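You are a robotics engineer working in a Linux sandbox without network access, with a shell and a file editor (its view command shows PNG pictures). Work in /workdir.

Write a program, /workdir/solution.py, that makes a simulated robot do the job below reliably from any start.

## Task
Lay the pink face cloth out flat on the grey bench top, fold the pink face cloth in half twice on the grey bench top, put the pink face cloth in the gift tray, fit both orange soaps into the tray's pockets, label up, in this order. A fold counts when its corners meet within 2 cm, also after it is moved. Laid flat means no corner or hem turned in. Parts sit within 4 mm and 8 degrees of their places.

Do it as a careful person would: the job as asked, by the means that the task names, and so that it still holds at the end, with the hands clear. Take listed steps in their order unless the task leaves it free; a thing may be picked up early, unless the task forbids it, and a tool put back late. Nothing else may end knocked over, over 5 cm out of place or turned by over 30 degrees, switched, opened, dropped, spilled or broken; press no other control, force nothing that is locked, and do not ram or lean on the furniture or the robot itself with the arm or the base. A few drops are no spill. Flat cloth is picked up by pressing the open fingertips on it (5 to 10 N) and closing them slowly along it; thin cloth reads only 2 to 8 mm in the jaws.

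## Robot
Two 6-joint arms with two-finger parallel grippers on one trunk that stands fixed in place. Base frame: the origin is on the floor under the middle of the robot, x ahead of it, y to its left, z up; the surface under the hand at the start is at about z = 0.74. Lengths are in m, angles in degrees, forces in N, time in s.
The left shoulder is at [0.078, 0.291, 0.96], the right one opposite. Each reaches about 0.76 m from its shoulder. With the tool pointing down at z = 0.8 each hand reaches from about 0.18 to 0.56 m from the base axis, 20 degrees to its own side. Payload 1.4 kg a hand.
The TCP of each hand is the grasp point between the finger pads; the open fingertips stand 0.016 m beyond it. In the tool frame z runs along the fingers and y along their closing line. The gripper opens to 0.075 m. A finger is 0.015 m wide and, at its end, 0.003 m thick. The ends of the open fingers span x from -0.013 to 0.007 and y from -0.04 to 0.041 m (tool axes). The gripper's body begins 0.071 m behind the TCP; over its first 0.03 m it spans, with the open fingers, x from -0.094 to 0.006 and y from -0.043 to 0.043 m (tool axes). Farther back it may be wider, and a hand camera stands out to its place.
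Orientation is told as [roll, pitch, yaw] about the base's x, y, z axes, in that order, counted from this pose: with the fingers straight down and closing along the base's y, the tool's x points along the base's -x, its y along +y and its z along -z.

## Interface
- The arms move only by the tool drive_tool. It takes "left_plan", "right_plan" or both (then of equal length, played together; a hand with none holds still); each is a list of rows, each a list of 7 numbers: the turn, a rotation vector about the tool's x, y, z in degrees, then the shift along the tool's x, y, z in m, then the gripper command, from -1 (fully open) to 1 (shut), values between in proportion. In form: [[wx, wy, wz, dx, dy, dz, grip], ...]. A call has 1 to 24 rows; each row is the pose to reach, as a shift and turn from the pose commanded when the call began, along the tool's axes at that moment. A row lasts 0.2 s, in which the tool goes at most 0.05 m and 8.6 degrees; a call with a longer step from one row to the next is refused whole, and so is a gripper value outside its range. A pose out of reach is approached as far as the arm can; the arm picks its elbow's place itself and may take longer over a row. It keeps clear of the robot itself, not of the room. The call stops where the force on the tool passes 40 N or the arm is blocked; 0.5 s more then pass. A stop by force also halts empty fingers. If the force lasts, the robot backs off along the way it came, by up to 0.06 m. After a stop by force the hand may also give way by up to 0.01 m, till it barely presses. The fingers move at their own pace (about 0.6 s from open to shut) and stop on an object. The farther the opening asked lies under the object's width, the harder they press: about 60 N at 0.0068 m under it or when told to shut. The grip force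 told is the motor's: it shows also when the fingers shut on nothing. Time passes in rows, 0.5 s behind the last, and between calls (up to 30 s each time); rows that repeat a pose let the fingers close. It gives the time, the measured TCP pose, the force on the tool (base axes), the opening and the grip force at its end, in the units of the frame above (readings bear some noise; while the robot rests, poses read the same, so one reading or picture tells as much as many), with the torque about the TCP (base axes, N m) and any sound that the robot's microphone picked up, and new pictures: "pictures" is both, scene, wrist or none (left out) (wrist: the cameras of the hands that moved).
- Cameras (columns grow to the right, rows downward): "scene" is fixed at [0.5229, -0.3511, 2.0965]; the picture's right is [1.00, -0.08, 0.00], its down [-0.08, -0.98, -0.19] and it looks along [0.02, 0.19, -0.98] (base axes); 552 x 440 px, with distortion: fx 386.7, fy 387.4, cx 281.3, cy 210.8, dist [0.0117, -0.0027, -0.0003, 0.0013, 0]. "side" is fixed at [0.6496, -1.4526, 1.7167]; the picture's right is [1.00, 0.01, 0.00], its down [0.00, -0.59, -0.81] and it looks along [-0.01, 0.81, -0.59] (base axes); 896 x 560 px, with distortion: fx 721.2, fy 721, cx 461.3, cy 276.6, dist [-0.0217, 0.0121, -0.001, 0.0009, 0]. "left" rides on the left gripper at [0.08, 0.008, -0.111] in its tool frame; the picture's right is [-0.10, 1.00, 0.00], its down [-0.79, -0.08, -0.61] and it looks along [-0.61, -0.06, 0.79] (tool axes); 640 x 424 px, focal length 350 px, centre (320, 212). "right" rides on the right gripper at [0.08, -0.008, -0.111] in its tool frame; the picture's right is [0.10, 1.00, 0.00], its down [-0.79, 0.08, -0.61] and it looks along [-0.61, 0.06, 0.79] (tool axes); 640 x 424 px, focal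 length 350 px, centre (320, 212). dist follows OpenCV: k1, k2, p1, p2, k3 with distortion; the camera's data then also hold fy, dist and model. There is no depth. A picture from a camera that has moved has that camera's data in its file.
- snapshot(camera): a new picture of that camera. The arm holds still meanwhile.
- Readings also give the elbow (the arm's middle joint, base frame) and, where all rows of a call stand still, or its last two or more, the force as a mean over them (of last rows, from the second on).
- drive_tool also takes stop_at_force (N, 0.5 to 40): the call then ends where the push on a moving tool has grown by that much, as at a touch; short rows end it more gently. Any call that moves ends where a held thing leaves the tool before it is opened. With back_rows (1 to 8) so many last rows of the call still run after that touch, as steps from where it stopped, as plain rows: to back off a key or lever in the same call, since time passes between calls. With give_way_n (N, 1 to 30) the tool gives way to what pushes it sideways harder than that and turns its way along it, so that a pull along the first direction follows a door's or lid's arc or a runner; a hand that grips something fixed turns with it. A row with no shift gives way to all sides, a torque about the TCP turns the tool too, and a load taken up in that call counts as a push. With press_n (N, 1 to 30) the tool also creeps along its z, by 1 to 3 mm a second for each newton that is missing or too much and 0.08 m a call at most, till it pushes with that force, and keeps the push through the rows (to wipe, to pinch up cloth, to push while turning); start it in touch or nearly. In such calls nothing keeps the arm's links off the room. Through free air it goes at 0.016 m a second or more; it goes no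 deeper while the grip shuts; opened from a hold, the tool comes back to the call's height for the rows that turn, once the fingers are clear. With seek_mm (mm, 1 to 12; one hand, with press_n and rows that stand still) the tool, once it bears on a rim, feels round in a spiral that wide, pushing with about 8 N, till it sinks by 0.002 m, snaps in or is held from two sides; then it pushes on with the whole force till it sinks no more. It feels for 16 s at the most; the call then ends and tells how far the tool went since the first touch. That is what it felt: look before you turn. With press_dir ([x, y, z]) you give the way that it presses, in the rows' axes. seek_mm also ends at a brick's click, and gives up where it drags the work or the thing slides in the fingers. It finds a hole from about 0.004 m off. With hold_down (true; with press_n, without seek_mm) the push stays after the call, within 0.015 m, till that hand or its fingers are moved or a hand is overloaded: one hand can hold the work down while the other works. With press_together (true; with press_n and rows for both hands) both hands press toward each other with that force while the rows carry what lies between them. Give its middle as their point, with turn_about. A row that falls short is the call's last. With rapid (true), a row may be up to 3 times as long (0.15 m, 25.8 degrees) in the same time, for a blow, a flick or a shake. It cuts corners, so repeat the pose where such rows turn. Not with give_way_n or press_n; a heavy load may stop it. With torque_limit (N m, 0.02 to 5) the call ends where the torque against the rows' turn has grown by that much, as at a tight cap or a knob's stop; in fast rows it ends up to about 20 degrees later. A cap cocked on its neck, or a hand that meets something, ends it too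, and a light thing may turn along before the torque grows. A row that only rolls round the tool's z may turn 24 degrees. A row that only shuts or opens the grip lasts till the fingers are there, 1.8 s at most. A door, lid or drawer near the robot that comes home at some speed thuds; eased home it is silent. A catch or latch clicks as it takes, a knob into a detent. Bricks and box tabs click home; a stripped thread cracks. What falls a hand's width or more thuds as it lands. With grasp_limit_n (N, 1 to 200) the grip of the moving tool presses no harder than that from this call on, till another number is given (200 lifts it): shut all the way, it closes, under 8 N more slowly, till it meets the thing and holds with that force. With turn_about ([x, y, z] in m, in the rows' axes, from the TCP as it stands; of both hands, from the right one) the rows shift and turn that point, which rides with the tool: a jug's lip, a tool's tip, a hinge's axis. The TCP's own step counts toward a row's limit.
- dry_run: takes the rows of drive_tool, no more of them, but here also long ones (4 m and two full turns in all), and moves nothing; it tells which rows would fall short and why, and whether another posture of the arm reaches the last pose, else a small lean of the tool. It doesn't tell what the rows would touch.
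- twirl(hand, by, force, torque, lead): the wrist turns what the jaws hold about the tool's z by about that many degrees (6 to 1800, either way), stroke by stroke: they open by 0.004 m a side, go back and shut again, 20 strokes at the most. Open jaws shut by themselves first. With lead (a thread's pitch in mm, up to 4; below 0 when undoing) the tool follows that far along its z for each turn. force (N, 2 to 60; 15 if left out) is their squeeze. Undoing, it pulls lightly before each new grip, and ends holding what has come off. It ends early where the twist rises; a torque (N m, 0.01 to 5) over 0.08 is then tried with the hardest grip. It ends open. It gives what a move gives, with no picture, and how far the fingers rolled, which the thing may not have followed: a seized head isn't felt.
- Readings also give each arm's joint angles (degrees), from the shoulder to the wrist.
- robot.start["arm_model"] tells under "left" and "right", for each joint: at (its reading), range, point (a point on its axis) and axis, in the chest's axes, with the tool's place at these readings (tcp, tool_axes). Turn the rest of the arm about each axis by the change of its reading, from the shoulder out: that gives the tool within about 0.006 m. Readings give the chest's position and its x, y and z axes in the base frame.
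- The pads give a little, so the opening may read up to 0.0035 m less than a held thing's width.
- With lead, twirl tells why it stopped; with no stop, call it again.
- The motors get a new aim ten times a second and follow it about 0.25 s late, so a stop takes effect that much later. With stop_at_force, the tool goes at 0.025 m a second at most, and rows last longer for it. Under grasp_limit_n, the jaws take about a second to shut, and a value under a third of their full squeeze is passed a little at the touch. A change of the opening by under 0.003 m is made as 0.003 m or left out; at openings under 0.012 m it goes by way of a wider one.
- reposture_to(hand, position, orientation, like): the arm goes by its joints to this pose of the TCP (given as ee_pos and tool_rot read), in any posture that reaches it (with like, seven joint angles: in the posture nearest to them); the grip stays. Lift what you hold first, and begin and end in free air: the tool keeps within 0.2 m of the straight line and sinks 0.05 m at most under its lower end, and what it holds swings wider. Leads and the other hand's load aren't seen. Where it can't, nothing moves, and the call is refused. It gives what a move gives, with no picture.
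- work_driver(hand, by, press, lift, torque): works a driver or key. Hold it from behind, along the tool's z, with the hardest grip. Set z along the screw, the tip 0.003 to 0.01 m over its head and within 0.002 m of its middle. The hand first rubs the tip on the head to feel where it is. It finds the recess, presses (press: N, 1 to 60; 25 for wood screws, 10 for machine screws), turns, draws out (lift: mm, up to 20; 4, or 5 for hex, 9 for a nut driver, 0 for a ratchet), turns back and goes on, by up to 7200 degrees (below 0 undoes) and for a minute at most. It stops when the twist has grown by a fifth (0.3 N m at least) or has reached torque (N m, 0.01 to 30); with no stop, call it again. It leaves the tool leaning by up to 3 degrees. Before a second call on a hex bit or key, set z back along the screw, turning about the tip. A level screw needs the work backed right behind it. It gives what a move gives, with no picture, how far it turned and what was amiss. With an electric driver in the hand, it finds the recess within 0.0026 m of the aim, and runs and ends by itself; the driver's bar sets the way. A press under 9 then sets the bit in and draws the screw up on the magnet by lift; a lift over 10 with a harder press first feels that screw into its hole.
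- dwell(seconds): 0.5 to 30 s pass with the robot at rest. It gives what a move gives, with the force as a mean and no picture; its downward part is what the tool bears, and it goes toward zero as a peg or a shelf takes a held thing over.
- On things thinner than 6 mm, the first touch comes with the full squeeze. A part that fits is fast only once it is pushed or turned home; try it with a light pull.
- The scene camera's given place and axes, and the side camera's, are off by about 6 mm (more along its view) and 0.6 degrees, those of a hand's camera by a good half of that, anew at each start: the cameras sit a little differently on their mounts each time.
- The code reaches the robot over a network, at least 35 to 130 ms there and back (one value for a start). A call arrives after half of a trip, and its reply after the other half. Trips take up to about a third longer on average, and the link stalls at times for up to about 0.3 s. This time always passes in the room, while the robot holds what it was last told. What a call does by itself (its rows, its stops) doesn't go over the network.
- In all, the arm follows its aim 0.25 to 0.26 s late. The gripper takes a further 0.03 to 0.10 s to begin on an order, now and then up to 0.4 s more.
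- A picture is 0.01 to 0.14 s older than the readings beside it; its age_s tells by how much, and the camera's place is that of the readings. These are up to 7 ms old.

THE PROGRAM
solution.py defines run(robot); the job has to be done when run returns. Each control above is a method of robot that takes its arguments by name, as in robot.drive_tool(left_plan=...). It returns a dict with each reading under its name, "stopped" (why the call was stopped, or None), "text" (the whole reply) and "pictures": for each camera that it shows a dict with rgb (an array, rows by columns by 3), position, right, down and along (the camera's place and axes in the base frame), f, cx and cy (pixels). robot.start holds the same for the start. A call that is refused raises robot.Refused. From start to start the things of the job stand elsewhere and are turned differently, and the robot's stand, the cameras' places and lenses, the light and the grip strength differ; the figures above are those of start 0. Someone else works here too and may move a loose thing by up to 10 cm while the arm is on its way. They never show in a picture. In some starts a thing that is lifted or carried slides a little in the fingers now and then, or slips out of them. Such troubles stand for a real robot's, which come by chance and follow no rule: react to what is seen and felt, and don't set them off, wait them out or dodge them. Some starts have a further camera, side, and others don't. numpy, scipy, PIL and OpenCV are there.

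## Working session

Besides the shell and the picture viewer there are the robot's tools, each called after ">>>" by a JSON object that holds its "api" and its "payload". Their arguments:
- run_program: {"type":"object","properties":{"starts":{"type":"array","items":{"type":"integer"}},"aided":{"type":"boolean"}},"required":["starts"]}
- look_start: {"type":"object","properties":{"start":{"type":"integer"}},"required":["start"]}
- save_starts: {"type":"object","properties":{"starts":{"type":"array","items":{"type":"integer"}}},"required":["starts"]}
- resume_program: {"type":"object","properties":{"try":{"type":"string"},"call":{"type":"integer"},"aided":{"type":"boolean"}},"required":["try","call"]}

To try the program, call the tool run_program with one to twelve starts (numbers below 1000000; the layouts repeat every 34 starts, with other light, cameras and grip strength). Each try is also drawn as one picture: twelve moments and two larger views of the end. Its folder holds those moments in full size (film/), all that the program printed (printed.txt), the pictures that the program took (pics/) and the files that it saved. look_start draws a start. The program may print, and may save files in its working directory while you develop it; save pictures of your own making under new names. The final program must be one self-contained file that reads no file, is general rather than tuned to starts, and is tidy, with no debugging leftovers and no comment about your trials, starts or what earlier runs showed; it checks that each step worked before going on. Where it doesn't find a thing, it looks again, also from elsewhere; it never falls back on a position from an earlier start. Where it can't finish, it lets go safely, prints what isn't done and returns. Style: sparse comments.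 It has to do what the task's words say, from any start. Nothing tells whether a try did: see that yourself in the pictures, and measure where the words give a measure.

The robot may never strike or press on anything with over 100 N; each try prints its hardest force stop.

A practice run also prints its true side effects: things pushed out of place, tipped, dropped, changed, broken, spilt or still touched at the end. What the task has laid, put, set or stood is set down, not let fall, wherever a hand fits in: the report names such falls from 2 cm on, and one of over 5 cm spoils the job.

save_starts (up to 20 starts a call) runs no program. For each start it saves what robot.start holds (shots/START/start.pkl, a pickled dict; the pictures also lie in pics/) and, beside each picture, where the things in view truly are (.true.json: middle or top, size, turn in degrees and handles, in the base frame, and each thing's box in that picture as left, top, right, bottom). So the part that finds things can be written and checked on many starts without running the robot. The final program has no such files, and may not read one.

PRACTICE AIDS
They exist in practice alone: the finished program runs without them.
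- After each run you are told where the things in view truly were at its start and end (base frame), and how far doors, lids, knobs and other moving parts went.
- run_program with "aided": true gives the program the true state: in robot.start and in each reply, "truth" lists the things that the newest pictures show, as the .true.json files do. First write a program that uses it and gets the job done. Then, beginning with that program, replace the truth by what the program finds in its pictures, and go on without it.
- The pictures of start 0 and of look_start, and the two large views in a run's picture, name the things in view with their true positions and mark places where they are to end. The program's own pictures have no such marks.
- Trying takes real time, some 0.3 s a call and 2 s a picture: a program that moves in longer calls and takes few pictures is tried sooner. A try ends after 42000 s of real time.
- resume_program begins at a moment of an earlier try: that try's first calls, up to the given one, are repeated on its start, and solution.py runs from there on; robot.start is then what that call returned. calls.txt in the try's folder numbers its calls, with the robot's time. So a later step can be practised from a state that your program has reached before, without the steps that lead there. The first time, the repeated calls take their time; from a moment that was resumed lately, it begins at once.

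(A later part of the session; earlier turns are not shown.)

```bash
cd /workdir; cat src/e_cloth.py
```

```text
# ---------------------------------------------------------------- the cloth

EDGE = {1: 0.003, 2: 0.013, 3: 0.009, 4: 0.02}


class Spot:
    """A pinch at `at`, steered by the outline's point `mark`.

    At an edge, one finger pins the cloth there while the other sweeps the edge `inward` against it;
    the hand leans as it closes, so that the sweeping finger stays `step` below the pinning one.
    """

    def __init__(self, at, mark, R, inward=None, step=0.0):
        self.at, self.mark, self.R, self.inward, self.step = at, mark, R, inward, step
        self.trim, self.radius = 0.0, 0.035

    def pads(self, pose, width):
        """The ends of the pinning and of the sweeping finger."""
        p, R = pose
        half = width / 2 * R[:, 1] * np.sign(R[:2, 1] @ self.inward)
        return tips(p, R) + half, tips(p, R) - half

    def stop(self, width, height, rock=0.0):
        """The fingertips' middle at an opening, with the lower one at a height, and the orientation."""
        if self.inward is None:
            return self.at, height, width, self.R
        lean = self.trim + math.asin(min((self.step + rock) / max(width, 0.016), VAR['most']))
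        R = turn_of(-lean * np.r_[left_of(self.inward), 0]) @ self.R
        back = width / 2 * R[:2, 1] * np.sign(R[:2, 1] @ self.inward)
        return self.at - back, height + width / 2 * abs(R[2, 1]), width, R


def pair_of_grasps(places, options, room):
    """The cheapest orientations for both hands that keep them apart: (cost, orientations), or None."""
    left, right = (options[h][:50] for h in HANDS)
    for cost, *turns in sorted(((a[0] + b[0], a[1], b[1]) for a in left for b in right), key=lambda p: p[0]):
        if gap_between(*[(over(places[h], 0, R), R) for h, R in zip(HANDS, turns)]) > room:
            return cost, dict(zip(HANDS, turns))
    return None


def swing_of(point, centre, to):
    """How far the cloth turns, like a trailer, when it is dragged by a point, and how much it may buckle."""
    angle = wrap(bearing(centre - point) - bearing(point - to))
    left = math.atan(math.tan(math.radians(angle / 2)) * math.exp(-norm(to - point) / 0.25))
    return 2 * math.degrees(left) - angle, max(abs(angle) - 65, 0)


class Cloth:
    def __init__(self, rig):
        self.rig = rig
        self.shift = {h: np.zeros(2) for h in HANDS}
        self.sighted = set()
        self.tried, self.doubled = [], []
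        self.tray = None
        self.near = np.array([0.31, 0.15])
        self.ahead = np.array([1.0, 0.0])

    def place(self, x, y):
        """A point of the work area, counted from the middle of its near side."""
        return self.near + x * self.ahead + y * left_of(self.ahead)

    def look(self):
        """The cloth's outline, with the hands out of the way; also keeps the work area clear of the tray."""
        self.tray = self.rig.search(find_tray, 'the tray')
        outline = self.rig.search(find_cloth, 'the cloth')
        self.near[1] = np.clip(points_of(self.tray, CUBE * TRAY)[:, 1].max() + 0.2, 0.15, 0.26)
        dev_outline(outline)  #DEV
        return outline

    def sight(self, hand, points, mark, radius=0.035, search=0.04, z=0.003):
        """Update where this hand finds what an outline shows; returns the change, or None."""
        change = match_outline(self.rig.hand_view(hand), points + self.shift[hand], mark + self.shift[hand],
                               radius, search if hand in self.sighted else 0.06, z)
        log('  sight', hand, None if change is None else (change * 1000).round(), (self.shift[hand] * 1000).round(), DBG.pop('match', ''))  #DEV
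        if change is not None:
            self.shift[hand] = self.shift[hand] + change
            self.sighted.add(hand)
            for other in set(HANDS) - self.sighted:
                self.shift[other] = 0.7 * self.shift[hand]
        return change

    def paths(self, ways, turns=None):
        """Poses that take the fingertips through stops (xy, height, opening, orientation), the wrists leaning apart."""
        paths = {h: [] for h in ways}
        for stops in zip(*ways.values()):
            axis = np.r_[left_of(unit(stops[0][0] - stops[-1][0])), 0]
            for tilt in np.radians(np.arange(0, 25, 2)):
                poses = [leaning(h, stop[0] + self.shift[h], stop[1],
                                 turn_of(SIGN[h] * tilt * axis) @ (stop[3] if len(stop) > 3 else turns[h]))
                         for h, stop in zip(ways, stops)]
                if len(poses) < 2 or gap_between(*poses) > 0.028:
                    break
            for hand, pose, stop in zip(ways, poses, stops):
                paths[hand].append((*pose, stop[2] if len(stop) > 2 else None))
        return paths

    def hover(self, shape, spots, width, layers):
        """Bring the open fingers over the spots as the hands' own cameras see them."""
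        rig, height = self.rig, 0.014 + 0.005 * layers

        def above(z):
            return self.paths({h: [s.stop(width, z)] for h, s in spots.items()})

        high = {h: path[0][:2] for h, path in above(height + 0.055).items()}
        if not rig.travel(high, width, then=above(height + 0.022), hold=1, pictures='wrist'):
            return False
        for look in range(3):
            changes = [self.sight(h, shape, s.mark, s.radius, z=EDGE[layers]) for h, s in spots.items()]
            if any(c is None for c in changes):
                return False
            if look and max(map(norm, changes)) < 0.008:
                break
            if not rig.move(above(height), step=0.012, hold=1, check=True):
                return False
            rig.settle(list(spots), 0.003, 2)
            rig.stay(list(spots), pictures='wrist')
        return True

    def gauge(self, hand, shape, spot, layers):
        """Note the point of the cloth on which the inner finger has come down; returns how far it is off."""
        p, R = self.rig.pose(hand)
        pad = spot.pads((p, R), self.rig.width(hand))[0]
        level = pad[2] + min(0.007 * R[2, 0], -0.013 * R[2, 0]) - BENCH
        self.sight(hand, shape, spot.mark, 0.022, 0.02, level + EDGE[layers] - EDGE[1])
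        off, spot.at = pad[:2] - self.shift[hand] - spot.at, pad[:2] - self.shift[hand]
        log(f'  gauge {hand[0]} in={off @ spot.inward * 1000:.1f} side={off @ left_of(spot.inward) * 1000:.1f} level={level * 1000:.1f}')  #DEV
        return off

    def pinch(self, shape, spots, width, layers=1, exact=False, push=6.0):
        """Pinch the cloth at the spots; False if it is not there or not caught."""
        rig = self.rig
        if not self.hover(shape, spots, width, layers):
            return False

        def close(hands, widths, lift=0.0, rock=0.0, **options):
            paths = self.paths({h: [s.stop(w, lift + 0.001, rock) for w in widths] for h, s in spots.items()})
            return rig.move({h: paths[h] for h in hands}, **options)

        def touch(rock, finger, **options):
            """Bear down on one finger alone; returns the heights at which it is read."""
            close(spots, [width], 0.0 if finger else 0.003 * layers - 0.001, rock, step=0.008)
            close(spots, [width], 0.0, rock, push=VAR['feel'], hold=2, **options)
            dev_show(rig, list(spots), 'touch')  #DEV
            return {h: s.pads(rig.pose(h), width)[finger][2] for h, s in spots.items()}

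        if exact:
            bench, clear = touch(0.007, 1), 0.004 + 0.005 * layers
            for tries in range(3):
                shifts, wanted = dict(self.shift), {h: s.at for h, s in spots.items()}
                close(spots, [width], clear, -0.005, step=0.012)
                cloth = touch(-0.005, 0, pictures='wrist')
                offs = {h: self.gauge(h, shape, s, layers) for h, s in spots.items()}
                if tries == 2 or all(abs(offs[h] @ s.inward) < 0.006 and norm(offs[h]) < 0.01 for h, s in spots.items()):
                    break
                log('NOTE again')  #DEV
                close(spots, [width], clear, -0.005, step=0.012)
                for hand, spot in spots.items():
                    spot.at, self.shift[hand] = wanted[hand], shifts[hand] - 0.8 * offs[hand]
            for hand, spot in spots.items():
                spot.trim = np.clip(cloth[hand] - bench[hand] - spot.step - VAR['bias'][layers], -0.005, 0.005) / width
                log(f'  LEVEL {hand[0]} layers={layers} bench={(bench[hand] - BENCH) * 1000:.1f} step={(cloth[hand] - bench[hand]) * 1000:.1f} trim={math.degrees(spot.trim):.1f}')  #DEV
        elif not close(spots, [width], step=0.008):
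            return False
        # Small changes of the opening get lost, so the last one is large.
        widths = [*np.linspace(width, 0.013, math.ceil((width - 0.013) / 0.0045) + 1), VAR['shut'] * exact]
        if not close(spots, widths, push=push, hold=3):
            close(spots, [0], push=push, hold=2)
        dev_show(rig, list(spots), 'pinch')  #DEV
        slack = [h for h in spots if rig.squeeze(h) < 5]
        if slack:
            close(slack, [0.008, 0], push=push, hold=3)
            dev_show(rig, slack, 'regrip')  #DEV
        return all(rig.width(h) > 0.001 for h in spots)

    def carry(self, ways, turns=None, step=0.02, **options):
        """Take the fingertips through their stops; False if the cloth is lost on the way."""
        done = self.rig.move(self.paths(ways, turns), step=step, check=True, **options)
        dev_show(self.rig, list(ways), 'carry')  #DEV
        return done and all(self.rig.width(h) > 0.0008 for h in ways)

    def let_go(self, hands, width=0.045):
        """Bring whatever is held down to the bench, open and lift off."""
        rig = self.rig
        paths = {}
        for hand in hands:
            p, R = rig.arms[hand].goal
            if tips(p, R)[2] > BENCH + 0.045 and 0.0008 < rig.width(hand) < 0.025:
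                paths[hand] = [(*leaning(hand, tips(p, R)[:2], 0.04, R), None)]
        if paths:
            rig.move(paths)
        poses = {h: rig.arms[h].goal for h in hands if rig.arms[h].width < 0.025}
        if poses:
            rig.move({h: [(p + f * width / 2 * abs(R[2, 1]) * UP, R, f * width) for f in (0.3, 0.65, 1)]
                      for h, (p, R) in poses.items()}, hold=1)
        rig.rise(hands, 0.1)

    # Spreading

    def staleness(self, xy):
        return sum(norm(xy - old) < 0.03 for old in self.tried[-10:] + 4 * self.doubled)

    def hems(self, outline):
        """Pairs of corners that may be the ends of one hem: (doubt, corner, next corner), the likeliest first."""
        corners, found = outline.corners, []
        for i, a in enumerate(corners):
            for b in (corners[(i + k) % len(corners)] for k in (1, 2, 3)[:len(corners) - 1]):
                length = norm(b.xy - a.xy)
                doubt = (abs(length - CLOTH) + outline.bulge(a, b)
                         + 0.002 * (max(a.angle - 100, 0) + max(b.angle - 100, 0)))
                if doubt < 0.065 and length < CLOTH + 0.02:
                    found.append((1000 * doubt + 5 * (self.staleness(a.xy) + self.staleness(b.xy)), a, b))
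        return sorted(found, key=lambda f: f[0])

    def lay_stop(self, hand, x, z):
        return self.place(0.025 + x, SIGN[hand] * (CLOTH / 2 - 0.018)), z

    def hem_holds(self, a, b):
        """Ways for both hands to take a hem by its ends: (cost, spots, orientations at the end)."""
        inward = left_of(unit(b.xy - a.xy))
        for pair, by_edge in itertools.product(((a, b), (b, a)), (True, False)):
            ends, side = dict(zip(HANDS, pair)), unit(pair[0].xy - pair[1].xy)
            square = wrap(bearing(left_of(self.ahead)) - bearing(side))
            if abs(square) > 68:
                continue
            if by_edge:
                places = {h: c.xy - SIGN[h] * 0.018 * side + 0.012 * inward for h, c in ends.items()}
                options = {h: grasps(h, places[h] + self.shift[h], along(inward, 7), 20) for h in HANDS}
            else:
                places = {h: c.xy + 0.02 * c.inward for h, c in ends.items()}
                options = {h: grasps(h, places[h] + self.shift[h], across(c.inward), 40) for h, c in ends.items()}
            for hand in HANDS:
                xy, z = self.lay_stop(hand, 0, 0)
                finals = [tool(yaw_of(R) + square, 12) for _, R in options[hand]]
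                options[hand] = [o for o, R in zip(options[hand], finals)
                                 if abs(wrap(yaw_of(R) - bearing(xy - base_of(hand)[:2]))) < 106]
            found = pair_of_grasps(places, options, 0.025)
            if found:
                cost, turns = found
                spots = {h: Spot(places[h] + 0.016 * inward, c.xy, turns[h], inward) if by_edge
                         else Spot(places[h], c.xy, turns[h]) for h, c in ends.items()}
                cost = 0.2 * cost + 0.1 * abs(square) + (0 if by_edge else VAR['corner'] + 20 * (pair[0] is b))
                yield cost, spots, {h: tool(yaw_of(turns[h]) + square, 12) for h in HANDS}

    def hang_and_lay(self, outline, spots, turns):
        """Lift a hem till the cloth hangs free, then draw it down flat toward the robot."""
        log('LAY', 'corner' if spots['left'].inward is None else 'edge', 'rapid' * (VAR['k'] % 2), *[s.mark.round(2) for s in spots.values()])  #DEV

        def ways(stops):
            return {h: [self.lay_stop(h, x, z) for x, z in stops] for h in HANDS}

        marks = [s.mark for s in spots.values()]
        self.tried += marks
        if self.pinch(outline.points, spots, 0.044):
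            doubled = [s.mark for h, s in spots.items() if self.rig.width(h) > 0.0051]
            if doubled and len(self.doubled) < 3:
                log('NOTE doubled')  #DEV
                self.doubled += doubled
                return self.let_go(HANDS)
            self.doubled = []
            up = ways([(0.15, 0.2), (0.26, 0.31), (0.34, 0.295)])
            if (self.carry({h: [(s.at, 0.05)] for h, s in spots.items()}, {h: s.R for h, s in spots.items()})
                    and self.carry(up, turns, 0.03, hold=3)):
                dev_side(self.rig)  #DEV
                if VAR['k'] % 2:
                    self.carry(ways([(0.34, 0.275), (0.34, 0.275), (0.25, 0.24), (0.16, 0.165), (0.095, 0.09), (0.06, 0.055),
                                     (0.035, 0.032), (0.015, 0.017), (0, 0.008)]), turns, 0.12, rapid=True)
                else:
                    self.carry(ways([(0.34, 0.26), (0.22, 0.21), (0.13, 0.11), (0.045, 0.035), (0, 0.008)]), turns, 0.03)
        self.let_go(HANDS)

    def drags_to_bring(self, outline, a, b):
        """Drags by either end of a hem, costed by how well it then lies for both hands."""
        drags = []
        for corner, other, sign in ((a, b, 1), (b, a, -1)):
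            for x in np.arange(0.0, 0.26, 0.03):
                for y in np.arange(-0.13, 0.2, 0.03):
                    to = self.place(x, y)
                    swing, buckle = swing_of(corner.xy, outline.centre, to)
< truncated lines 282-290 >
...pen(self, outline):
        """Long outward drags, by the corners that look most like the cloth's own."""
        drags = []
        for corner in outline.corners:
            for x, y, cost in ((-0.03, 0.12, 0), (-0.03, 0.04, 3), (0, -0.12, 15), (0.24, 0.17, 45), (0.2, -0.1, 55)):
                to = self.place(x, y)
                way = to - corner.xy
                if norm(way) > 0.08:
                    cost += (2 * max(corner.angle - 100, 0) + 15 * self.staleness(corner.xy)
                             + 20 * unit(way) @ corner.inward + 250 * (corner.xy - outline.centre) @ self.ahead
                             + 200 * max(0.23 - norm(way), 0) + 1.5 * swing_of(corner.xy, outline.centre, to)[1])
                    drags.append((cost, corner, to))
        return drags

    def within_reach(self, drags):
        """For each corner its cheapest drag that a hand can make: (hand, spot, where to)."""
        options, done = {}, set()
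        for _, corner, to in sorted(drags, key=lambda d: d[0]):
            at = corner.xy + 0.02 * corner.inward
            if corner not in options:
                options[corner] = [(*o, h) for h in HANDS
                                   for o in grasps(h, at + self.shift[h], across(corner.inward), 60)[:1]]
            usable = [o for o in options[corner] if norm(to - base_of(o[2])[:2]) < 0.62]
            if usable and corner not in done:
                done.add(corner)
                _, R, hand = min(usable, key=lambda o: o[0])
                yield hand, Spot(at, corner.xy, R), to

    def drag(self, outline, hand, spot, to):
        self.tried.append(spot.mark)
        self.doubled = []
        log('PULL', hand, spot.mark, to)  #DEV
        if self.pinch(outline.points, {hand: spot}, 0.044, 3):
            way, azimuth = to - spot.mark, bearing(to - base_of(hand)[:2])
            yaw = wrap(yaw_of(spot.R) - azimuth) + swing_of(spot.mark, outline.centre, to)[0]
            if self.carry({hand: [(spot.at + 0.15 * way, 0.04)]}, {hand: spot.R}, 0.03):
                self.carry({hand: [(spot.at + 0.9 * way, 0.025), (spot.at + way, 0.007)]},
                           {hand: tool(azimuth + np.clip(yaw, -95, 95))}, 0.03)
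        self.let_go([hand])

    def moves(self, outline):
        """The moves that may spread the cloth further, the best first."""
        hems = self.hems(outline) if outline.area > 0.56 * CLOTH ** 2 else []
        holds = [(doubt + cost, *hold) for doubt, *hem in hems[:4] for cost, *hold in self.hem_holds(*hem)]
        log('  holds', [round(h[0]) for h in holds], [round(h[0]) for h in hems])  #DEV
        for cost, *hold in sorted(holds, key=lambda h: h[0])[:3]:
            if cost < hems[0][0] + 55:
                yield self.hang_and_lay, *hold
        for drags in [self.drags_to_bring(outline, *hem[1:]) for hem in hems[:1]] + [self.drags_to_open(outline)]:
            for drag in self.within_reach(drags):
                yield self.drag, *drag

    def spread(self):
        """Work on the cloth till it lies flat where both hands can fold it."""
        before, stuck = None, 0
        for _ in range(VAR['attempts']):
            outline = self.look()
            if outline.is_flat() and self.near_corners(outline):
                return outline
            stuck = stuck + 1 if before and outline.is_like(before) else 0
            before = outline
            moves = list(itertools.islice(self.moves(outline), stuck // 2 + 1))
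            if not moves:
                raise Failed('no corner of the cloth is within reach')
            move, *details = moves[stuck // 2 % len(moves)]
            move(outline, *details)
        raise Failed('the cloth does not lie flat')

    # Folding

    def frame_of(self, outline):
        """The outline's corners, near left, near right, far right, far left, and its axes."""
        quad = outline.quad()
        quad = np.roll(quad, -int(np.argmin((quad + np.roll(quad, -1, 0)) @ self.ahead)), 0)
        return quad, unit(quad[2] + quad[3] - quad[0] - quad[1]), unit(quad[0] + quad[3] - quad[1] - quad[2])

    def steady(self, hand, *poses, least=-12):
        """Orientations of one pitch for the fingertips at places (xy, yaw, roll), or None."""
        for pitch in sorted(range(least, 45, 2), key=abs):
            turns = [tool(yaw, pitch, roll) for _, yaw, roll in poses]
            places = [xy + self.shift[hand] for xy, *_ in poses]
            if all(reaches(hand, over(xy + k * unit(xy - base_of(hand)[:2]), z, R), R)
                   for xy, R in zip(places, turns) for k, z in ((-0.006, -0.02), (0.012, 0), (0.012, 0.04))):
                return turns
        return None

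    def near_corners(self, outline):
        """The pinches for the first fold and the orientations at its end, if the flat cloth lies well for it."""
        quad, u, v = self.frame_of(outline)
        if norm((quad[0] + quad[1]) / 2 - self.near) > 0.07 or u @ self.ahead < 0.95:
            return None
        spots, turns = {}, {}
        for hand, corner in zip(HANDS, quad):
            s = SIGN[hand]
            at, yaw = corner - s * VAR['s1'] * v + VAR['d1'] * u, bearing(-s * v)
            found = self.steady(hand, (at - 0.01 * u, yaw, s * 5),
                                (at + (0.23 - VAR['slide']) * u, yaw, 0), least=VAR.get("least", 4))
            if not found:
                return None
            spots[hand], turns[hand] = Spot(at, corner, found[1], u, VAR['step1']), found[1]
        return spots, turns

    def unroll(self, pins, level, width, rock, push=0.0):
        """Undo a pinch: one finger pins the layers down while the other lets their edge out."""
        def stops(pin, widths, lift=0.0):
            return [pin.stop(w, level + lift, rock(w)) for w in widths]

        widths = np.linspace(0.014, width, math.ceil((width - 0.014) / VAR['unstep']) + 1)
        self.carry({h: stops(s, widths) for h, s in pins.items()}, hold=1, push=push, pictures='wrist')
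        dev_track('pinned', self, *VAR['uv'])  #DEV
        self.carry({h: [stops(s, [width], z)[0] for z in (0.009, 0.022, 0.047)] for h, s in pins.items()}, pictures='wrist')

    def lay_on(self, shape, marks, ends, turns, way, height, layers, low=False):
        """Bring held edges down short of `ends`, draw them up to there by sight and let them unroll."""
        rig = self.rig

        def short(*stops):
            return {h: [(xy - x * way, height + z, *rest) for x, z, *rest in stops] for h, xy in ends.items()}

        for look, (search, stops) in enumerate(VAR['lay']):
            dev_track('lay', self, *VAR['uv'])  #DEV
            if len(ends) == 1: dev_state('watch', *VAR['uv'])  #DEV
            changes = [self.sight(h, shape, marks[h], 0.022, search, EDGE[layers] + 0.001) for h in ends]
            if look > 2 and all(c is None or c @ way < 0.0025 for c in changes):
                break
            if not self.carry(short(*stops), turns, 0.012, hold=1):
                return
            rig.settle(list(ends), 0.002, 2)
            rig.stay(HANDS, pictures='wrist')
        dev_track('placed', self, *VAR['uv'])  #DEV
        if low:
            pins = {h: Spot(xy - 0.003 * way, None, tool(yaw_of(turns[h]), math.degrees(math.asin(-turns[h][2, 0]))), -way) for h, xy in ends.items()}
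            self.carry({h: [s.stop(0.006, low)[:2] + (None, s.R)] for h, s in pins.items()}, None, 0.008, hold=1, pictures='wrist')
            dev_track('low', self, *VAR['uv'])  #DEV
            self.unroll(pins, low, 0.04 + 0.006 * layers, lambda w: -0.3 * w)
        else:
            self.carry(short((-0.005, 0.003, 0.016), (-0.012, 0.008, 0.03), (-0.02, 0.016, 0.045), (-0.025, 0.03, 0.055)), turns, pictures='wrist')
        dev_track('open', self, *VAR['uv'])  #DEV

    def outlook(self, hand, xy, way, slope, distance, other=None):
        """A pose from which a hand's camera looks along `way`, down by `slope`, at a point of the cloth."""
        target = np.r_[xy + self.shift[hand], BENCH + 0.012]
        ray = np.r_[way * math.cos(math.radians(slope)), -math.sin(math.radians(slope))]
        for back, above in itertools.product(np.arange(0, 0.15, 0.02), (26, 20, 32, 14)):
            R = tool(bearing(way), 90 - slope - above)
            p = target - (distance + back) * ray - R @ [0.08, -0.008, -0.111] * 1 if hand == 'right' else target - (distance + back) * ray - R @ [0.08, 0.008, -0.111]
            if (tips(p, R)[2] > BENCH + 0.058 and reaches(hand, p, R)
                    and (other is None or gap_between((p, R), other) > 0.03)):
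                return p, R
        return None

    def first_fold(self, outline):
        """Lift the near hem till the rest has slid closer, then lay it on the far hem."""
        log('FOLD1')  #DEV
        quad, u, v = self.frame_of(outline)
        dev_order(quad); VAR['uv'] = u, v  #DEV
        spots, turns = self.near_corners(outline)
        shifts = self.shift
        if self.pinch(quad, spots, VAR['d1'] + 0.012, exact=True, push=VAR['push1']):
            dev_bite(self, spots, u, v)  #DEV
            slid, shifts = quad - VAR['slide'] * u, dict(self.shift)
            marks = dict(zip(HANDS, slid[:1:-1]))
            grips = {h: s.at - s.mark for h, s in spots.items()}
            ends = {h: marks[h] + g + (VAR['past'] + SIGN[h] * VAR['skew'] - 2 * g @ u) * u + VAR['o'] * v for h, g in grips.items()}
            if self.carry({h: [(s.at + 0.003 * u, 0.03), (s.at + VAR['topx'] * u, VAR['top']),
                               (ends[h] - 0.085 * u, 0.1), (ends[h] - 0.06 * u, 0.06)] for h, s in spots.items()},
                          turns, hold=1, pictures='wrist'):
                self.lay_on(slid, marks, ends, turns, u, VAR['h1'], 1, VAR['low1'])
        self.let_go(HANDS)
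        self.shift = shifts

    def second_fold(self, outline):
        """Lay the strip's left end on its right one."""
        log('FOLD2')  #DEV
        hand = 'left'
        quad, u, v = self.frame_of(outline)
        VAR['uv'] = u, v  #DEV
        bite, inset = VAR['d2'], VAR['s2']
        left, right = unit(quad[0] - quad[3]), unit(quad[1] - quad[2])
        edge, end = quad[3] + inset * left, quad[2] + inset * right
        turns = self.steady(hand, (edge, bearing(u), 0), (end + bite * v, bearing(u), VAR['out2']), least=VAR['least2'])
        if not turns:
            raise Failed('the folded cloth is out of reach')
        spot, shifts = Spot(edge - bite * v, quad[3] + 0.5 * inset * left, turns[0], -v, VAR['step2']), self.shift
        if self.pinch(quad, {hand: spot}, bite + 0.014, 2, True, push=VAR['push2']):
            self.rig.stay([hand], pictures='wrist'); dev_track('pinch', self, u, v)  #DEV
            grip, shifts = spot.at - edge, dict(self.shift)
            end = end + grip - (VAR['past2'] + 2 * grip @ v) * v + VAR['u2'] * u

            post = self.outlook('right', quad[2] - VAR['post'] * u, v, 32, 0.26, (over(end + self.shift[hand] - 0.015 * v, 0.03, turns[1]), turns[1]))
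            log('  post', post and (post[0], round(norm(post[0][:2] - quad[2]), 3)))  #DEV
            if post:
                self.rig.travel({'right': post}, SPAN)

            def way(stops):
                return {hand: [(spot.at + f * (end - spot.at), z) for f, z in stops]}

            if (self.carry({hand: [(spot.at - 0.004 * v, 0.025, None, spot.stop(0, 0)[3])]})
                    and self.carry(way([(0.3, 0.085), (0.45, 0.095)]), {hand: turns[0]}, pictures='wrist')
                    and not dev_track('top', self, u, v)  #DEV
                    and self.carry(way([(0.58, 0.085), (0.7, 0.066)]), {hand: turns[1]}, hold=1)):
                self.rig.stay(HANDS, pictures='wrist')
                self.lay_on(quad, {hand: quad[2]}, {hand: end}, {hand: turns[1]}, -v, VAR['h2'], 2, VAR['low2'])
        self.let_go([hand])
        self.shift = shifts

    def stow(self, outline):
        """Take the packet by its open side and draw it down into the tray."""
        log('STOW')  #DEV
        rig, hand = self.rig, 'right'
        quad, u, v = self.frame_of(outline)
        bite = VAR['d3']
        at = quad[2] + VAR['s3'] * unit(quad[1] - quad[2]) + bite * v
        azimuth = bearing(self.tray[0] - base_of(hand)) + 35

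        def landing(tray, at):
            trail, overhang = heading(azimuth + wrap(bearing(tray[1][:, 0]) - azimuth, 90)), quad.mean(0) - at
            return points_of(tray, BED)[:2] - (overhang @ v + VAR['back3']) * trail + (overhang @ u) * left_of(trail), trail

        end, trail = landing(self.tray, at)
        poses = (at - 0.025 * v, bearing(u), 8), (at, bearing(u), 40), (end, bearing(trail) - 90, VAR['out3'])
        turns = self.steady(hand, *poses) or self.steady(hand, *poses[:2])
        if not turns:
            raise Failed('the folded cloth is out of reach')
        spot = Spot(at, quad[2] - 0.03 * u, turn_of(math.radians(8) * np.r_[-u, 0]) @ turns[0], v, VAR['step3'])
        leant = turn_of(math.radians(VAR['out3']) * np.r_[u, 0]) @ spot.R

        def down(tray, stops):
            end, trail = landing(tray, spot.at)
            return ({hand: [(end + x * trail, *rest) for x, *rest in stops]},
                    {hand: rz(math.radians(bearing(trail) - bearing(v))) @ leant})

        rig.travel({hand: self.paths(*down(self.tray, [(0.02, 0.1)]))[hand][0][:2]}, 0.06, hold=1, pictures='wrist')
        shift = np.r_[self.shift[hand], 0]
        seen = sight_tray(rig.hand_view(hand), (self.tray[0] + shift, self.tray[1]))
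        log('  tray', None if seen is None else (seen[0] - self.tray[0] - shift) * 1000); DBG.clear()  #DEV
        if self.pinch(quad, {hand: spot}, bite + 0.018, 4, True, push=VAR['push3']):
            tray = self.tray if seen is None else (seen[0] - np.r_[self.shift[hand], 0], seen[1])
            rig.stay([hand], pictures='wrist')  #DEV
            dev_gaps('held', u, v)  #DEV
            if (self.carry({hand: [(spot.at + 0.005 * v, 0.05, None, spot.stop(0, 0)[3]), (spot.at + 0.025 * v, 0.1), (spot.at + 0.02 * v, 0.15)]},
                           {hand: leant}, pictures='wrist')
                    and self.carry(*down(tray, [(VAR['down'][0][0], 0.15)]), 0.025, hold=1, pictures='wrist')):
                dev_side(rig)  #DEV
                if self.carry(*down(tray, VAR['down']), 0.014, hold=1, pictures='wrist'):
                    VAR['uv'] = -left_of(trail), trail; dev_gaps('down', *VAR['uv'])  #DEV
                    end, trail = landing(tray, spot.at)
                    pin = Spot(end, None, rz(math.radians(bearing(trail) - bearing(v))) @ spot.R, trail, VAR['unstep3'])
                    pin.trim, width = spot.trim, bite + 0.016
                    self.carry({hand: [pin.stop(0.011, VAR['low3'] + 0.007)[:2] + (None, pin.stop(0.011, 0)[3])]}, None, 0.008, hold=1, pictures='wrist')
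                    dev_gaps('low', *VAR['uv']); dev_show(rig, hand, 'low')  #DEV
                    self.unroll({hand: pin}, VAR['low3'], width, lambda w: 0.0, VAR['unpush'])
        self.let_go([hand], 0.05)
```

```bash
cd /workdir; cat src/b_vision.py src/d_things.py
```

```text
# ---------------------------------------------------------------- pictures

# Corners of a finger in the tool frame, y counted outward from its pad.
FINGER = np.array([[0.008, 0, 0.016], [0.008, 0.003, 0.016], [-0.013, 0, 0.016], [-0.013, 0.003, 0.016],
                   [0.007, 0.025, -0.05], [0.007, -0.001, -0.05], [-0.05, -0.001, -0.05],
                   [-0.04, 0.028, -0.05], [0.007, 0.025, -0.075]])
HOUSING = np.array([[x, y, z] for x in (0.006, -0.09) for y in (-0.046, 0.046) for z in (-0.056, -0.1)])


class View:
    """A picture with its camera, and its colours as measured against the grey bench."""

    def __init__(self, picture):
        self.rgb = np.asarray(picture['rgb'], np.float32)
        self.at = np.array(picture['position'], float)
        u, _, vt = np.linalg.svd([picture['right'], picture['down'], picture['along']])
        self.axes = u @ vt
        self.K = np.array([[picture['f'], 0, picture['cx']],
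                           [0, picture.get('fy') or picture['f'], picture['cy']], [0, 0, 1.0]])
        self.dist = np.array(np.zeros(5) if picture.get('dist') is None else picture['dist'], float)
        self.seen = np.ones(self.rgb.shape[:2], np.uint8)
        self.grey = None

    def pixels(self, points):
        c = (np.asarray(points, float) - self.at) @ self.axes.T
        depth = np.maximum(c[..., 2], 1e-3)
        x, y = c[..., 0] / depth, c[..., 1] / depth
        k1, k2, p1, p2, k3 = self.dist
        r2 = np.minimum(x * x + y * y, 2.0)
        g = 1 + r2 * (k1 + r2 * (k2 + r2 * k3))
        x, y = x * g + 2 * p1 * x * y + p2 * (r2 + 2 * x * x), y * g + p1 * (r2 + 2 * y * y) + 2 * p2 * x * y
        return np.stack([self.K[0, 0] * x + self.K[0, 2], self.K[1, 1] * y + self.K[1, 2]], -1)

    def hide(self, points):
        hull = cv2.convexHull(self.pixels(points).astype(np.int32))
        cv2.fillConvexPoly(self.seen, hull, 0)
        cv2.polylines(self.seen, [hull], True, 0, 4)

    def hide_gripper(self, p, R, width):
        for part in [HOUSING] + [(FINGER + [0, width / 2, 0]) * [1, s, 1] for s in (1, -1)]:
            self.hide(p + part @ R.T)

    def hide_pink(self):
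        r, g, b = cv2.split(cv2.blur(self.rgb, (5, 5)) / self.grey)
        pink = (r > 1.1 * g) & (g - b < 0.03 * g + 0.4 * (r - g))
        pink = cv2.morphologyEx(pink.astype(np.uint8), cv2.MORPH_OPEN, np.ones((7, 7), np.uint8))
        self.seen[cv2.dilate(pink, np.ones((9, 9), np.uint8)) > 0] = 0

    def mount_error(self, p, R, width):
        """How far the camera sits from its given place, in tool axes, going by the fingertips."""
        ends = p + np.array([[0.007, s * (width / 2 + 0.0016), TIP] for s in (1, -1)]) @ R.T
        grey = cv2.GaussianBlur(self.rgb.mean(2), (0, 0), 0.8)
        found = []
        for u, v in self.pixels(ends).astype(int):
            window = grey[v - 30:v + 40, u - 32:u + 33]
            dark, bright = np.percentile(window, (4, 60))
            labels = cv2.connectedComponents((window < (dark + bright) / 2).astype(np.uint8))[1]
            rows, columns = np.nonzero(labels == np.bincount(labels[-1], minlength=2)[1:].argmax() + 1)
            if bright < 1.6 * dark or not len(rows) or rows.min() < 3:
                return None
            end = columns[rows < rows.min() + 3]
            if np.ptp(end) > 14:
                return None
            found.append([u - 32 + end.mean(), v - 30 + rows.min() - 0.5])
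        fit = least_squares(lambda d: (self.pixels(ends - R @ d) - found).ravel(), np.zeros(3), x_scale=0.001)
        return fit.x if abs(fit.fun).max() < 4 and norm(fit.x) < 0.015 else None

    def balance(self, region=None):
        """Take the commonest nearly colourless tone as the bench's grey."""
        rgb = cv2.blur(self.rgb, (5, 5))
        use = (self.seen > 0) if region is None else region
        px = rgb[use & (rgb.max(2) < 250) & (rgb.min(2) > 45)][::3]
        ab = np.log(px[:, [0, 2]] / px[:, 1:2])
        plain = (ab[:, 0] < 0.12) & (abs(ab[:, 1] + 0.03) < 0.18) & (ab[:, 0] > -0.22)
        self.grey = np.median(px[plain], 0) if plain.sum() > 200 else np.full(3, 160.0)


class Patch:
    """A view redrawn from straight above on a level plane; columns run along x, rows along y."""

    def __init__(self, view, low, high, res, z=BENCH + 0.003):
        self.low, self.res = np.array(low, float), res
        xs, ys = np.meshgrid(np.arange(low[0], high[0], res), np.arange(low[1], high[1], res))
        uv = view.pixels(np.stack([xs, ys, np.full_like(xs, z)], -1)).astype(np.float32)
        rgb = cv2.remap(view.rgb, uv, None, cv2.INTER_LINEAR, borderMode=cv2.BORDER_REPLICATE)
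        self.seen = cv2.remap(view.seen, uv, None, cv2.INTER_NEAREST) > 0
        self.xy = np.stack([xs, ys], -1)
        rgb = cv2.GaussianBlur(rgb, (0, 0), 0.8)
        self.glare = rgb[..., 0] > 249
        rgb = rgb * (view.grey[1] / view.grey)
        self.light = rgb[..., 1] / view.grey[1]
        self.red = (rgb[..., 0] - rgb[..., 1]) / (rgb[..., 1] + 12)
        self.yellow = (rgb[..., 1] - rgb[..., 2]) / (rgb[..., 1] + 12)
        self.rgb = rgb  #DEV

    def place(self, px):
        return self.low + np.asarray(px, float) * self.res

    def pink(self):
        level = np.where(self.yellow < 0.03 + 0.4 * self.red, self.red, 0).astype(np.float32)
        size = int(0.03 / self.res) | 1
        smooth = cv2.blur(level, (size // 5 | 1, size // 5 | 1))
        peak = cv2.dilate(smooth, np.ones((size, size), np.uint8))
        # The cloth is the first thing to be overexposed, and then loses its colour.
        mask = (level > np.clip(0.5 * peak, 0.06, 0.17)) | (self.glare & (self.yellow < 0.09))
        mask &= self.seen & (self.light > 0.2)
        return cv2.morphologyEx(mask.astype(np.uint8), cv2.MORPH_OPEN, np.ones((3, 3), np.uint8))

    def wood(self):
        return ramp(self.yellow, 0.08, 0.18) * ramp(self.red, -0.08, -0.02) * self.seen

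    def mean_over(self, level, yaw, *boxes):
        """At each place, the mean level in boxes (x, y, half length, half width) turned by yaw."""
        half = int(max(math.hypot(abs(x) + a, abs(y) + b) for x, y, a, b in boxes) / self.res) + 2
        xy = np.stack(np.meshgrid(*[np.arange(-half, half + 1) * self.res] * 2), -1)
        u, v = xy @ heading(yaw), xy @ heading(yaw + 90)
        kernel = sum(np.clip(0.5 + np.minimum(a - abs(u - x), b - abs(v - y)) / self.res, 0, 1)
                     for x, y, a, b in boxes)
        return cv2.filter2D(level.astype(np.float32), -1, kernel / kernel.sum(), borderType=cv2.BORDER_CONSTANT)


def ramp(level, start, end):
    return np.clip((level - start) / (end - start), 0, 1)


def fit_line(points):
    middle = points.mean(0)
    return middle, np.linalg.svd(points - middle, full_matrices=False)[2][0]


def crossing(a, b):
    return a[0] + a[1] * np.linalg.solve(np.c_[a[1], -b[1]], b[0] - a[0])[0]


class Corner:
    def __init__(self, index, xy, inward, angle):
        self.index, self.xy, self.inward, self.angle = index, xy, inward, angle


class Outline:
    """The cloth's silhouette: points 2 mm apart, anticlockwise, and its corners."""

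    STEP = 0.002

    def __init__(self, points):
        if cv2.contourArea(points.astype(np.float32), True) < 0:
            points = points[::-1]
        points = sum(np.roll(points, k, 0) for k in range(-2, 3)) / 5
        ring = np.vstack([points, points[:1]])
        run = np.r_[0, np.cumsum(np.linalg.norm(np.diff(ring, axis=0), axis=1))]
        at = np.arange(0, run[-1], self.STEP)
        self.points = np.c_[np.interp(at, run, ring[:, 0]), np.interp(at, run, ring[:, 1])]
        m = cv2.moments((self.points * 1000).astype(np.float32))
        self.area = m['m00'] / 1e6
        self.centre = np.array([m['m10'], m['m01']]) / m['m00'] / 1000
        self.corners = self.find_corners()

    def stretch(self, a, b):
        return self.points[np.arange(a, b + 1) % len(self.points)]

    def find_corners(self):
        pts = self.points
        ahead = np.roll(pts, -14, 0) - np.roll(pts, -3, 0)
        behind = np.roll(pts, 3, 0) - np.roll(pts, 14, 0)
        bend = wrap(np.degrees(np.arctan2(ahead[:, 1], ahead[:, 0]) - np.arctan2(behind[:, 1], behind[:, 0])))
        bend = sum(np.roll(bend, k) for k in range(-3, 4)) / 7
        peak = np.max([np.roll(bend, k) for k in range(-12, 13)], 0)
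        corners = []
        for i in np.flatnonzero((bend >= peak) & (bend > 38)):
            inward = unit(unit(ahead[i]) - unit(behind[i]))
            near = self.stretch(i - 6, i + 6)
            k = int(np.argmin(near @ inward))
            corners.append(Corner(i + k - 6, near[k], inward, 180 - bend[i]))
        return corners

    def between(self, a, b):
        return self.stretch(a.index, a.index + (b.index - a.index) % len(self.points))

    def bulge(self, a, b):
        """How far the outline strays from the straight line from corner a on to corner b."""
        return float(abs((self.between(a, b) - a.xy) @ left_of(unit(b.xy - a.xy))).max())

    def quad(self):
        """The four crossings of the sides of the enclosing rectangle, each side fitted by itself."""
        box = cv2.boxPoints(cv2.minAreaRect((self.points * 1000).astype(np.float32))) / 1000
        if cv2.contourArea(box.astype(np.float32), True) < 0:
            box = box[::-1]
        ends = [int(np.argmin(np.linalg.norm(self.points - c, axis=1))) for c in box]
        lines = []
        for a, b in zip(ends, ends[1:] + ends[:1]):
            side = self.stretch(a, a + (b - a) % len(self.points))
            lines.append(fit_line(side[len(side) // 10:len(side) - len(side) // 10]))
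        return np.array([crossing(lines[i - 1], lines[i]) for i in range(4)])

    def is_like(self, other):
        return np.linalg.norm(self.points[::5, None] - other.points, axis=2).min(1).mean() < 0.005

    def is_flat(self):
        if self.area < 0.955 * CLOTH ** 2:
            return False
        quad = self.quad()
        sides = np.linalg.norm(quad - np.roll(quad, 1, 0), axis=1)
        cut = max(np.linalg.norm(self.points - c, axis=1).min() for c in quad)
        return sides.min() > 0.955 * CLOTH and cut < 0.011


def find_cloth(view):
    patch = Patch(view, (0.05, -0.85), (1.0, 0.95), 0.0015)
    mask = cv2.morphologyEx(patch.pink(), cv2.MORPH_CLOSE, np.ones((3, 3), np.uint8))
    contours = cv2.findContours(mask, cv2.RETR_EXTERNAL, cv2.CHAIN_APPROX_NONE)[0]
    best, most = None, 0.03
    for contour in contours:
        if 0.006 < cv2.contourArea(contour) * patch.res ** 2 < 1.4 * CLOTH ** 2:
            inside = cv2.drawContours(np.zeros_like(mask), [contour], 0, 1, -1) > 0
            pinkness = np.percentile(patch.red[inside] - patch.yellow[inside], 80)
            if pinkness > most:
                best, most = contour, pinkness
    return None if best is None else Outline(patch.place(best[:, 0]))


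def match_outline(view, points, xy, radius, search, z):
    """Where a hand camera sees the stretch of the outline round xy: the shift, or None."""
    res, half = 0.001, 1.5 * radius + search
    patch = Patch(view, xy - half, xy + half, res, BENCH + z)
    sample = np.where(patch.seen, 2.0 * patch.pink() - 1, 0)
    pad = int(search / res)
    drawn = np.zeros(np.add(sample.shape, 2 * pad), np.uint8)
    cv2.fillPoly(drawn, [np.round(((points - patch.low) / res + pad) * 8).astype(np.int32)], 1, shift=3)
    drawn = 2 * drawn.astype(np.float32) - 1
    shifts = (pad - np.stack(np.meshgrid(np.arange(2 * pad + 1), np.arange(2 * pad + 1)), -1)) * res
    shift = np.zeros(2)
    for spread in (max(radius, 0.8 * search), radius, radius):
        weight = np.exp(-((patch.xy - xy - shift) ** 2).sum(-1) / (2 * spread ** 2)) * patch.seen
        if (weight * (sample > 0)).sum() < 0.03 * weight.sum():
            return None
        score = cv2.matchTemplate(drawn, (sample * weight / weight.sum()).astype(np.float32), cv2.TM_CCORR)
        best = np.unravel_index(np.argmax(score - 0.015 * (shifts ** 2).sum(-1) / search ** 2), score.shape)
        shift = shifts[best]
    DBG['match'] = round(float(score[best]), 2)  #DEV
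    return shift if score[best] > 0.7 and abs(shift).max() < search else None



# ---------------------------------------------------------------- the tray and the soaps

# The tray's frame lies at the middle of its rim, x toward the pockets; a soap's at its centre, x lengthwise.
TRAY = np.array([0.134, 0.103, 0.032])
WALL, DIVIDER = 0.006, 0.069
BED = np.array([-0.031, 0, -0.027])
POCKETS = np.array([[0.1, 0.0462, -0.003], [0.1, -0.0462, -0.003]])
LIP, POCKET_DEPTH = np.array([0.022, 0.0277, 0]), 0.008
SOAP, ROUND, BAND = np.array([0.026, 0.02, 0.01]), 0.0018, 0.0143
CUBE = np.array([[x, y, z] for x in (1, -1) for y in (1, -1) for z in (1, -1)])
BRIGHT, WARM, WOODEN = np.array([[0.4, 0.4, 0.4], [1, 0, -1], [1, 1, -1]])


def level_pose(xy, z, yaw):
    return np.array([xy[0], xy[1], z]), rz(math.radians(yaw))


def points_of(pose, points):
    return pose[0] + np.asarray(points, float) @ pose[1].T


def within(frame, pose):
    """A pose as told in another's frame."""
    return frame[1].T @ (pose[0] - frame[0]), frame[1].T @ pose[1]


def carried(frame, pose):
    return frame[0] + frame[1] @ pose[0], frame[1] @ pose[1]


def tray_edges():
    """Edges as (start, end, the way across them, the colour that is lost on crossing)."""
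    x, y = TRAY[:2] - WALL / 2
    bars = [((-x, y, 0), (x, y, 0)), ((x, y, 0), (x, -y, 0)), ((x, -y, 0), (-x, -y, 0)),
            ((-x, -y, 0), (-x, y, 0)), ((DIVIDER, y, 0), (DIVIDER, -y, 0))]
    edges = []
    for a, b in np.array(bars):
        run = unit(b - a) * WALL
        for out in (np.cross(run, UP), np.cross(UP, run)):
            edges.append((a + run + out / 2, b - run + out / 2, out, WOODEN))
    for pocket, side in itertools.product(POCKETS, ((1, 0, 0), (-1, 0, 0), (0, 1, 0), (0, -1, 0))):
        middle, run = pocket + side * LIP, 0.9 * np.cross(side, UP) * LIP
        edges.append((middle - run, middle + run, -np.array(side), BRIGHT))
    return edges


def soap_edges(eye):
    """The edges of a soap that are seen from `eye`, a point in its frame."""
    x, y, z = np.eye(3)
    core, edges = SOAP - ROUND, []
    faces = [s * axis for axis in (z, y, x) for s in (1, -1)]
    shown = [face @ eye > abs(face) @ SOAP + 0.05 * norm(eye) for face in faces]
    for i, face in enumerate(faces):
        for j, other in enumerate(faces):
            if not shown[i] or face @ other or shown[j] and i > 0:
                continue
            run, axis = np.cross(face, other), (face + other) * core
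            out = unit(face + other) if shown[j] else unit(np.cross(run, eye - axis))
            middle, end = axis + ROUND * out * np.sign(out @ (face + other)), abs(run) @ core
            spans = [(-end, -BAND - 0.001), (BAND + 0.001, end)] if run @ x else [(-end, end)]
            if shown[j]:
                spans = [(0.002 - BAND, BAND - 0.002)] if run @ x else spans
            edges += [(middle + a * run, middle + b * run, other, BRIGHT if shown[j] else WARM) for a, b in spans]
        if shown[i] and not face @ x:
            run = np.cross(face, x) * core
            edges += [(face * SOAP + s * BAND * x - run, face * SOAP + s * BAND * x + run, -s * x, WARM)
                      for s in (1, -1)]
    return edges


def fit_edges(view, edges, pose, doubt, step, blurs):
    """Pull a pose, known to `doubt` (shifts, turns), onto the picture's edges: (share of them found, pose)."""
    rows = [(a + f * (b - a), unit(b - a), unit(out), colour) for a, b, out, colour in edges
            for f in np.linspace(0, 1, int(norm(b - a) / step) + 2)]
    points, tangents, outs, colours = map(np.array, zip(*rows))
    image = cv2.GaussianBlur(view.rgb / view.grey.astype(np.float32), (0, 0), 0.7)
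    prior = np.diag(1 / np.r_[doubt[:3], np.radians(doubt[3:])] ** 2)
    x = np.zeros(6)

    def moved(x):
        return pose[0] + x[:3], turn_of(x[3:]) @ pose[1]

    def project(x, offset=0):
        return view.pixels(points_of(moved(x), points + offset))

    def drops(at, normal, offsets):
        uv = (at[:, None] + offsets[:, None] * normal[:, None]).astype(np.float32)
        gap = (1.2 * normal[:, None]).astype(np.float32)
        before, after = (cv2.remap(image, uv + s * gap, None, cv2.INTER_LINEAR) for s in (-1, 1))
        seen = np.minimum(*(cv2.remap(view.seen, uv + 2 * s * gap, None, cv2.INTER_NEAREST) for s in (-1, 1)))
        return np.maximum(((before - after) * colours[:, None]).sum(-1), 0) * seen, seen

    for blur in blurs:
        at = project(x)
        normal = (project(x, 1e-3 * tangents) - at)[:, ::-1] * [1, -1]
        normal *= np.sign((normal * (project(x, 1e-3 * outs) - at)).sum(1, keepdims=True))
        normal /= np.linalg.norm(normal, axis=1, keepdims=True) + 1e-9
        offsets = np.arange(-2 * blur - 1, 2 * blur + 1.1, 0.5)
        pull = drops(at, normal, offsets)[0] ** 3 * np.exp(-0.5 * (offsets / blur) ** 2)
        shift = pull @ offsets / (pull.sum(1) + 1e-9)
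        weight = np.minimum(np.cbrt(pull.max(1)) / 0.15, 1) ** 2 / (blur ** 2 + 2 * shift ** 2) / 4
        J = np.stack([((project(x + d) - at) * normal).sum(1) / 1e-4 for d in 1e-4 * np.eye(6)], 1)
        x += np.linalg.solve(J.T * weight @ J + prior, J.T @ (weight * shift) * 1.3 - prior @ x)
    drop, seen = drops(project(x), normal, np.zeros(1))
    return float(np.minimum(drop / 0.12, 1).sum() / max(seen.sum(), 0.25 * len(seen))), moved(x)


def fit_tray(view, pose, doubt, blurs=(8, 6, 5, 4, 3, 3, 2, 2, 1.5, 1.5, 1.5)):
    return fit_edges(view, tray_edges(), pose, doubt, 0.003, blurs)


def fit_soap(view, pose, doubt, blurs=(8, 6, 5, 4, 3, 3, 2, 2)):
    for stage in (blurs, (2, 1.5, 1.5, 1.5)):
        edges = soap_edges(pose[1].T @ (view.at - pose[0]))
        if not edges:
            return 0.0, pose
        score, pose = fit_edges(view, edges, pose, doubt, 0.0012, stage)
    return score, pose


def best_of(fits):
    return max(fits, key=lambda fit: fit[0])


def rough_tray(view, low, high, yaws):
    """The place and yaw, but for a half turn, at which the tray's outline best fits the wood in view."""
    patch = Patch(view, low, high, 0.004, BENCH + 0.02)
    wood, (a, b) = (2 * patch.wood() - 1) * patch.seen * (1 - patch.pink()), TRAY[:2]
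    margin = [(s * (a + 0.02), 0, 0.015, b) for s in (1, -1)] + [(0, s * (b + 0.02), a, 0.015) for s in (1, -1)]
    scores = np.array([patch.mean_over(wood, yaw, (0, 0, a, b)) - 0.5 * patch.mean_over(wood, yaw, *margin)
                       for yaw in yaws])
    k, row, column = np.unravel_index(scores.argmax(), scores.shape)
    DBG['rough'] = round(float(scores.max()), 2)  #DEV
    return (patch.xy[row, column], yaws[k]) if scores.max() > 0.2 else None


def find_tray(view):
    """The tray's pose in a fixed camera's picture, or None."""
    rough = rough_tray(view, (0.05, -0.85), (1.0, 0.75), np.arange(0, 180, 5))
    if rough is None:
        return None
    score, pose = best_of(fit_tray(view, level_pose(rough[0], BENCH + TRAY[2], rough[1] + flip),
                                   (0.02, 0.02, 0.005, 0.3, 0.3, 5), (4, 3, 3, 2, 2, 1.5, 1.5))
                          for flip in (0, 180))
    DBG['tray'] = DBG['rough'], score  #DEV
    return pose if score > 0.35 else None


def sight_tray(view, guess):
    """The tray's full pose in a hand camera's picture, or None."""
    doubt = (0.02, 0.02, 0.012, 4, 4, 5)
    fits = [fit_tray(view, guess, doubt)]
    if fits[0][0] < 0.85:
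        rough = rough_tray(view, guess[0][:2] - 0.3, guess[0][:2] + 0.3,
                           bearing(guess[1][:, 0]) + np.arange(-30, 31, 5))
        for dx, dy in [(0, 0), (1, 0), (-1, 0), (0, 1), (0, -1), (1, 1), (1, -1), (-1, 1), (-1, -1)] if rough else []:
            start = level_pose(rough[0] + 0.011 * np.array([dx, dy]), BENCH + TRAY[2], rough[1])
            fits.append(fit_tray(view, start, doubt, (14, 12, 10, 8, 8, 6, 6, 5, 4, 3, 3, 2, 2, 1.5, 1.5)))
    score, pose = best_of(fits)
    DBG['tray'] = [round(f[0], 2) for f in fits]  #DEV
    return pose if score > 0.62 else None


def sight_soap(view, guess, spread=0.008):
    """The full pose of a soap that lies about at `guess`, or None."""
    doubt = (0.01, 0.01, 0.008, 4, 4, 10)
    offsets = [(0, 0, 0), (1, 0, 0), (-1, 0, 0), (0, 1, 0), (0, -1, 0), (0, 0, 1), (0, 0, -1)]
    fits = [fit_soap(view, (guess[0] + spread * np.array(offset), guess[1]), doubt) for offset in offsets]
    score, pose = best_of(fits)
    DBG['soap'] = [round(f[0], 2) for f in fits]  #DEV
    return pose if score > 0.6 else None


def find_soaps(view, low=(0.1, -0.7), high=(0.78, 0.6), z=BENCH + 0.014):
    """Rough poses of the soaps that lie label up, the clearest first."""
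    patch = Patch(view, low, high, 0.002, z + SOAP[2])
    orange = ramp(patch.red + patch.yellow, 0, 0.9) * patch.seen
    green = ramp(patch.red, 0, -0.4) * (patch.yellow > -0.02) * patch.seen
    middle, half, yaws, scores = (SOAP[0] + BAND) / 2, (SOAP[0] - BAND) / 2, np.arange(0, 180, 10), []
    for yaw in yaws:
        ends = np.minimum(*(patch.mean_over(orange, yaw, (s * middle, 0, half, SOAP[1])) for s in (1, -1)))
        band = patch.mean_over(orange, yaw, (0, 0, BAND - 0.003, SOAP[1]))
        stripe = np.maximum(*(patch.mean_over(green, yaw, (0, s * 0.015, 0.012, 0.005)) for s in (1, -1)))
        scores.append(np.maximum(ends - band, 0) * (0.25 + ramp(stripe, 0.02, 0.3)))
    scores = np.array(scores)
    best, found = scores.max(0), []
    while best.max() > max(0.08, 0.25 * scores.max()) and len(found) < 2:
        spot = np.unravel_index(best.argmax(), best.shape)
        DBG.setdefault('soaps', []).append(round(float(best.max()), 2))  #DEV
        found.append(level_pose(patch.xy[spot], z, yaws[scores[:, spot[0], spot[1]].argmax()]))
        best[np.linalg.norm(patch.xy - patch.xy[spot], axis=2) < 0.055] = 0
    DBG.setdefault('soaps', []).append(round(float(best.max()), 2))  #DEV
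    return found


DBG = {}  #DEV
```

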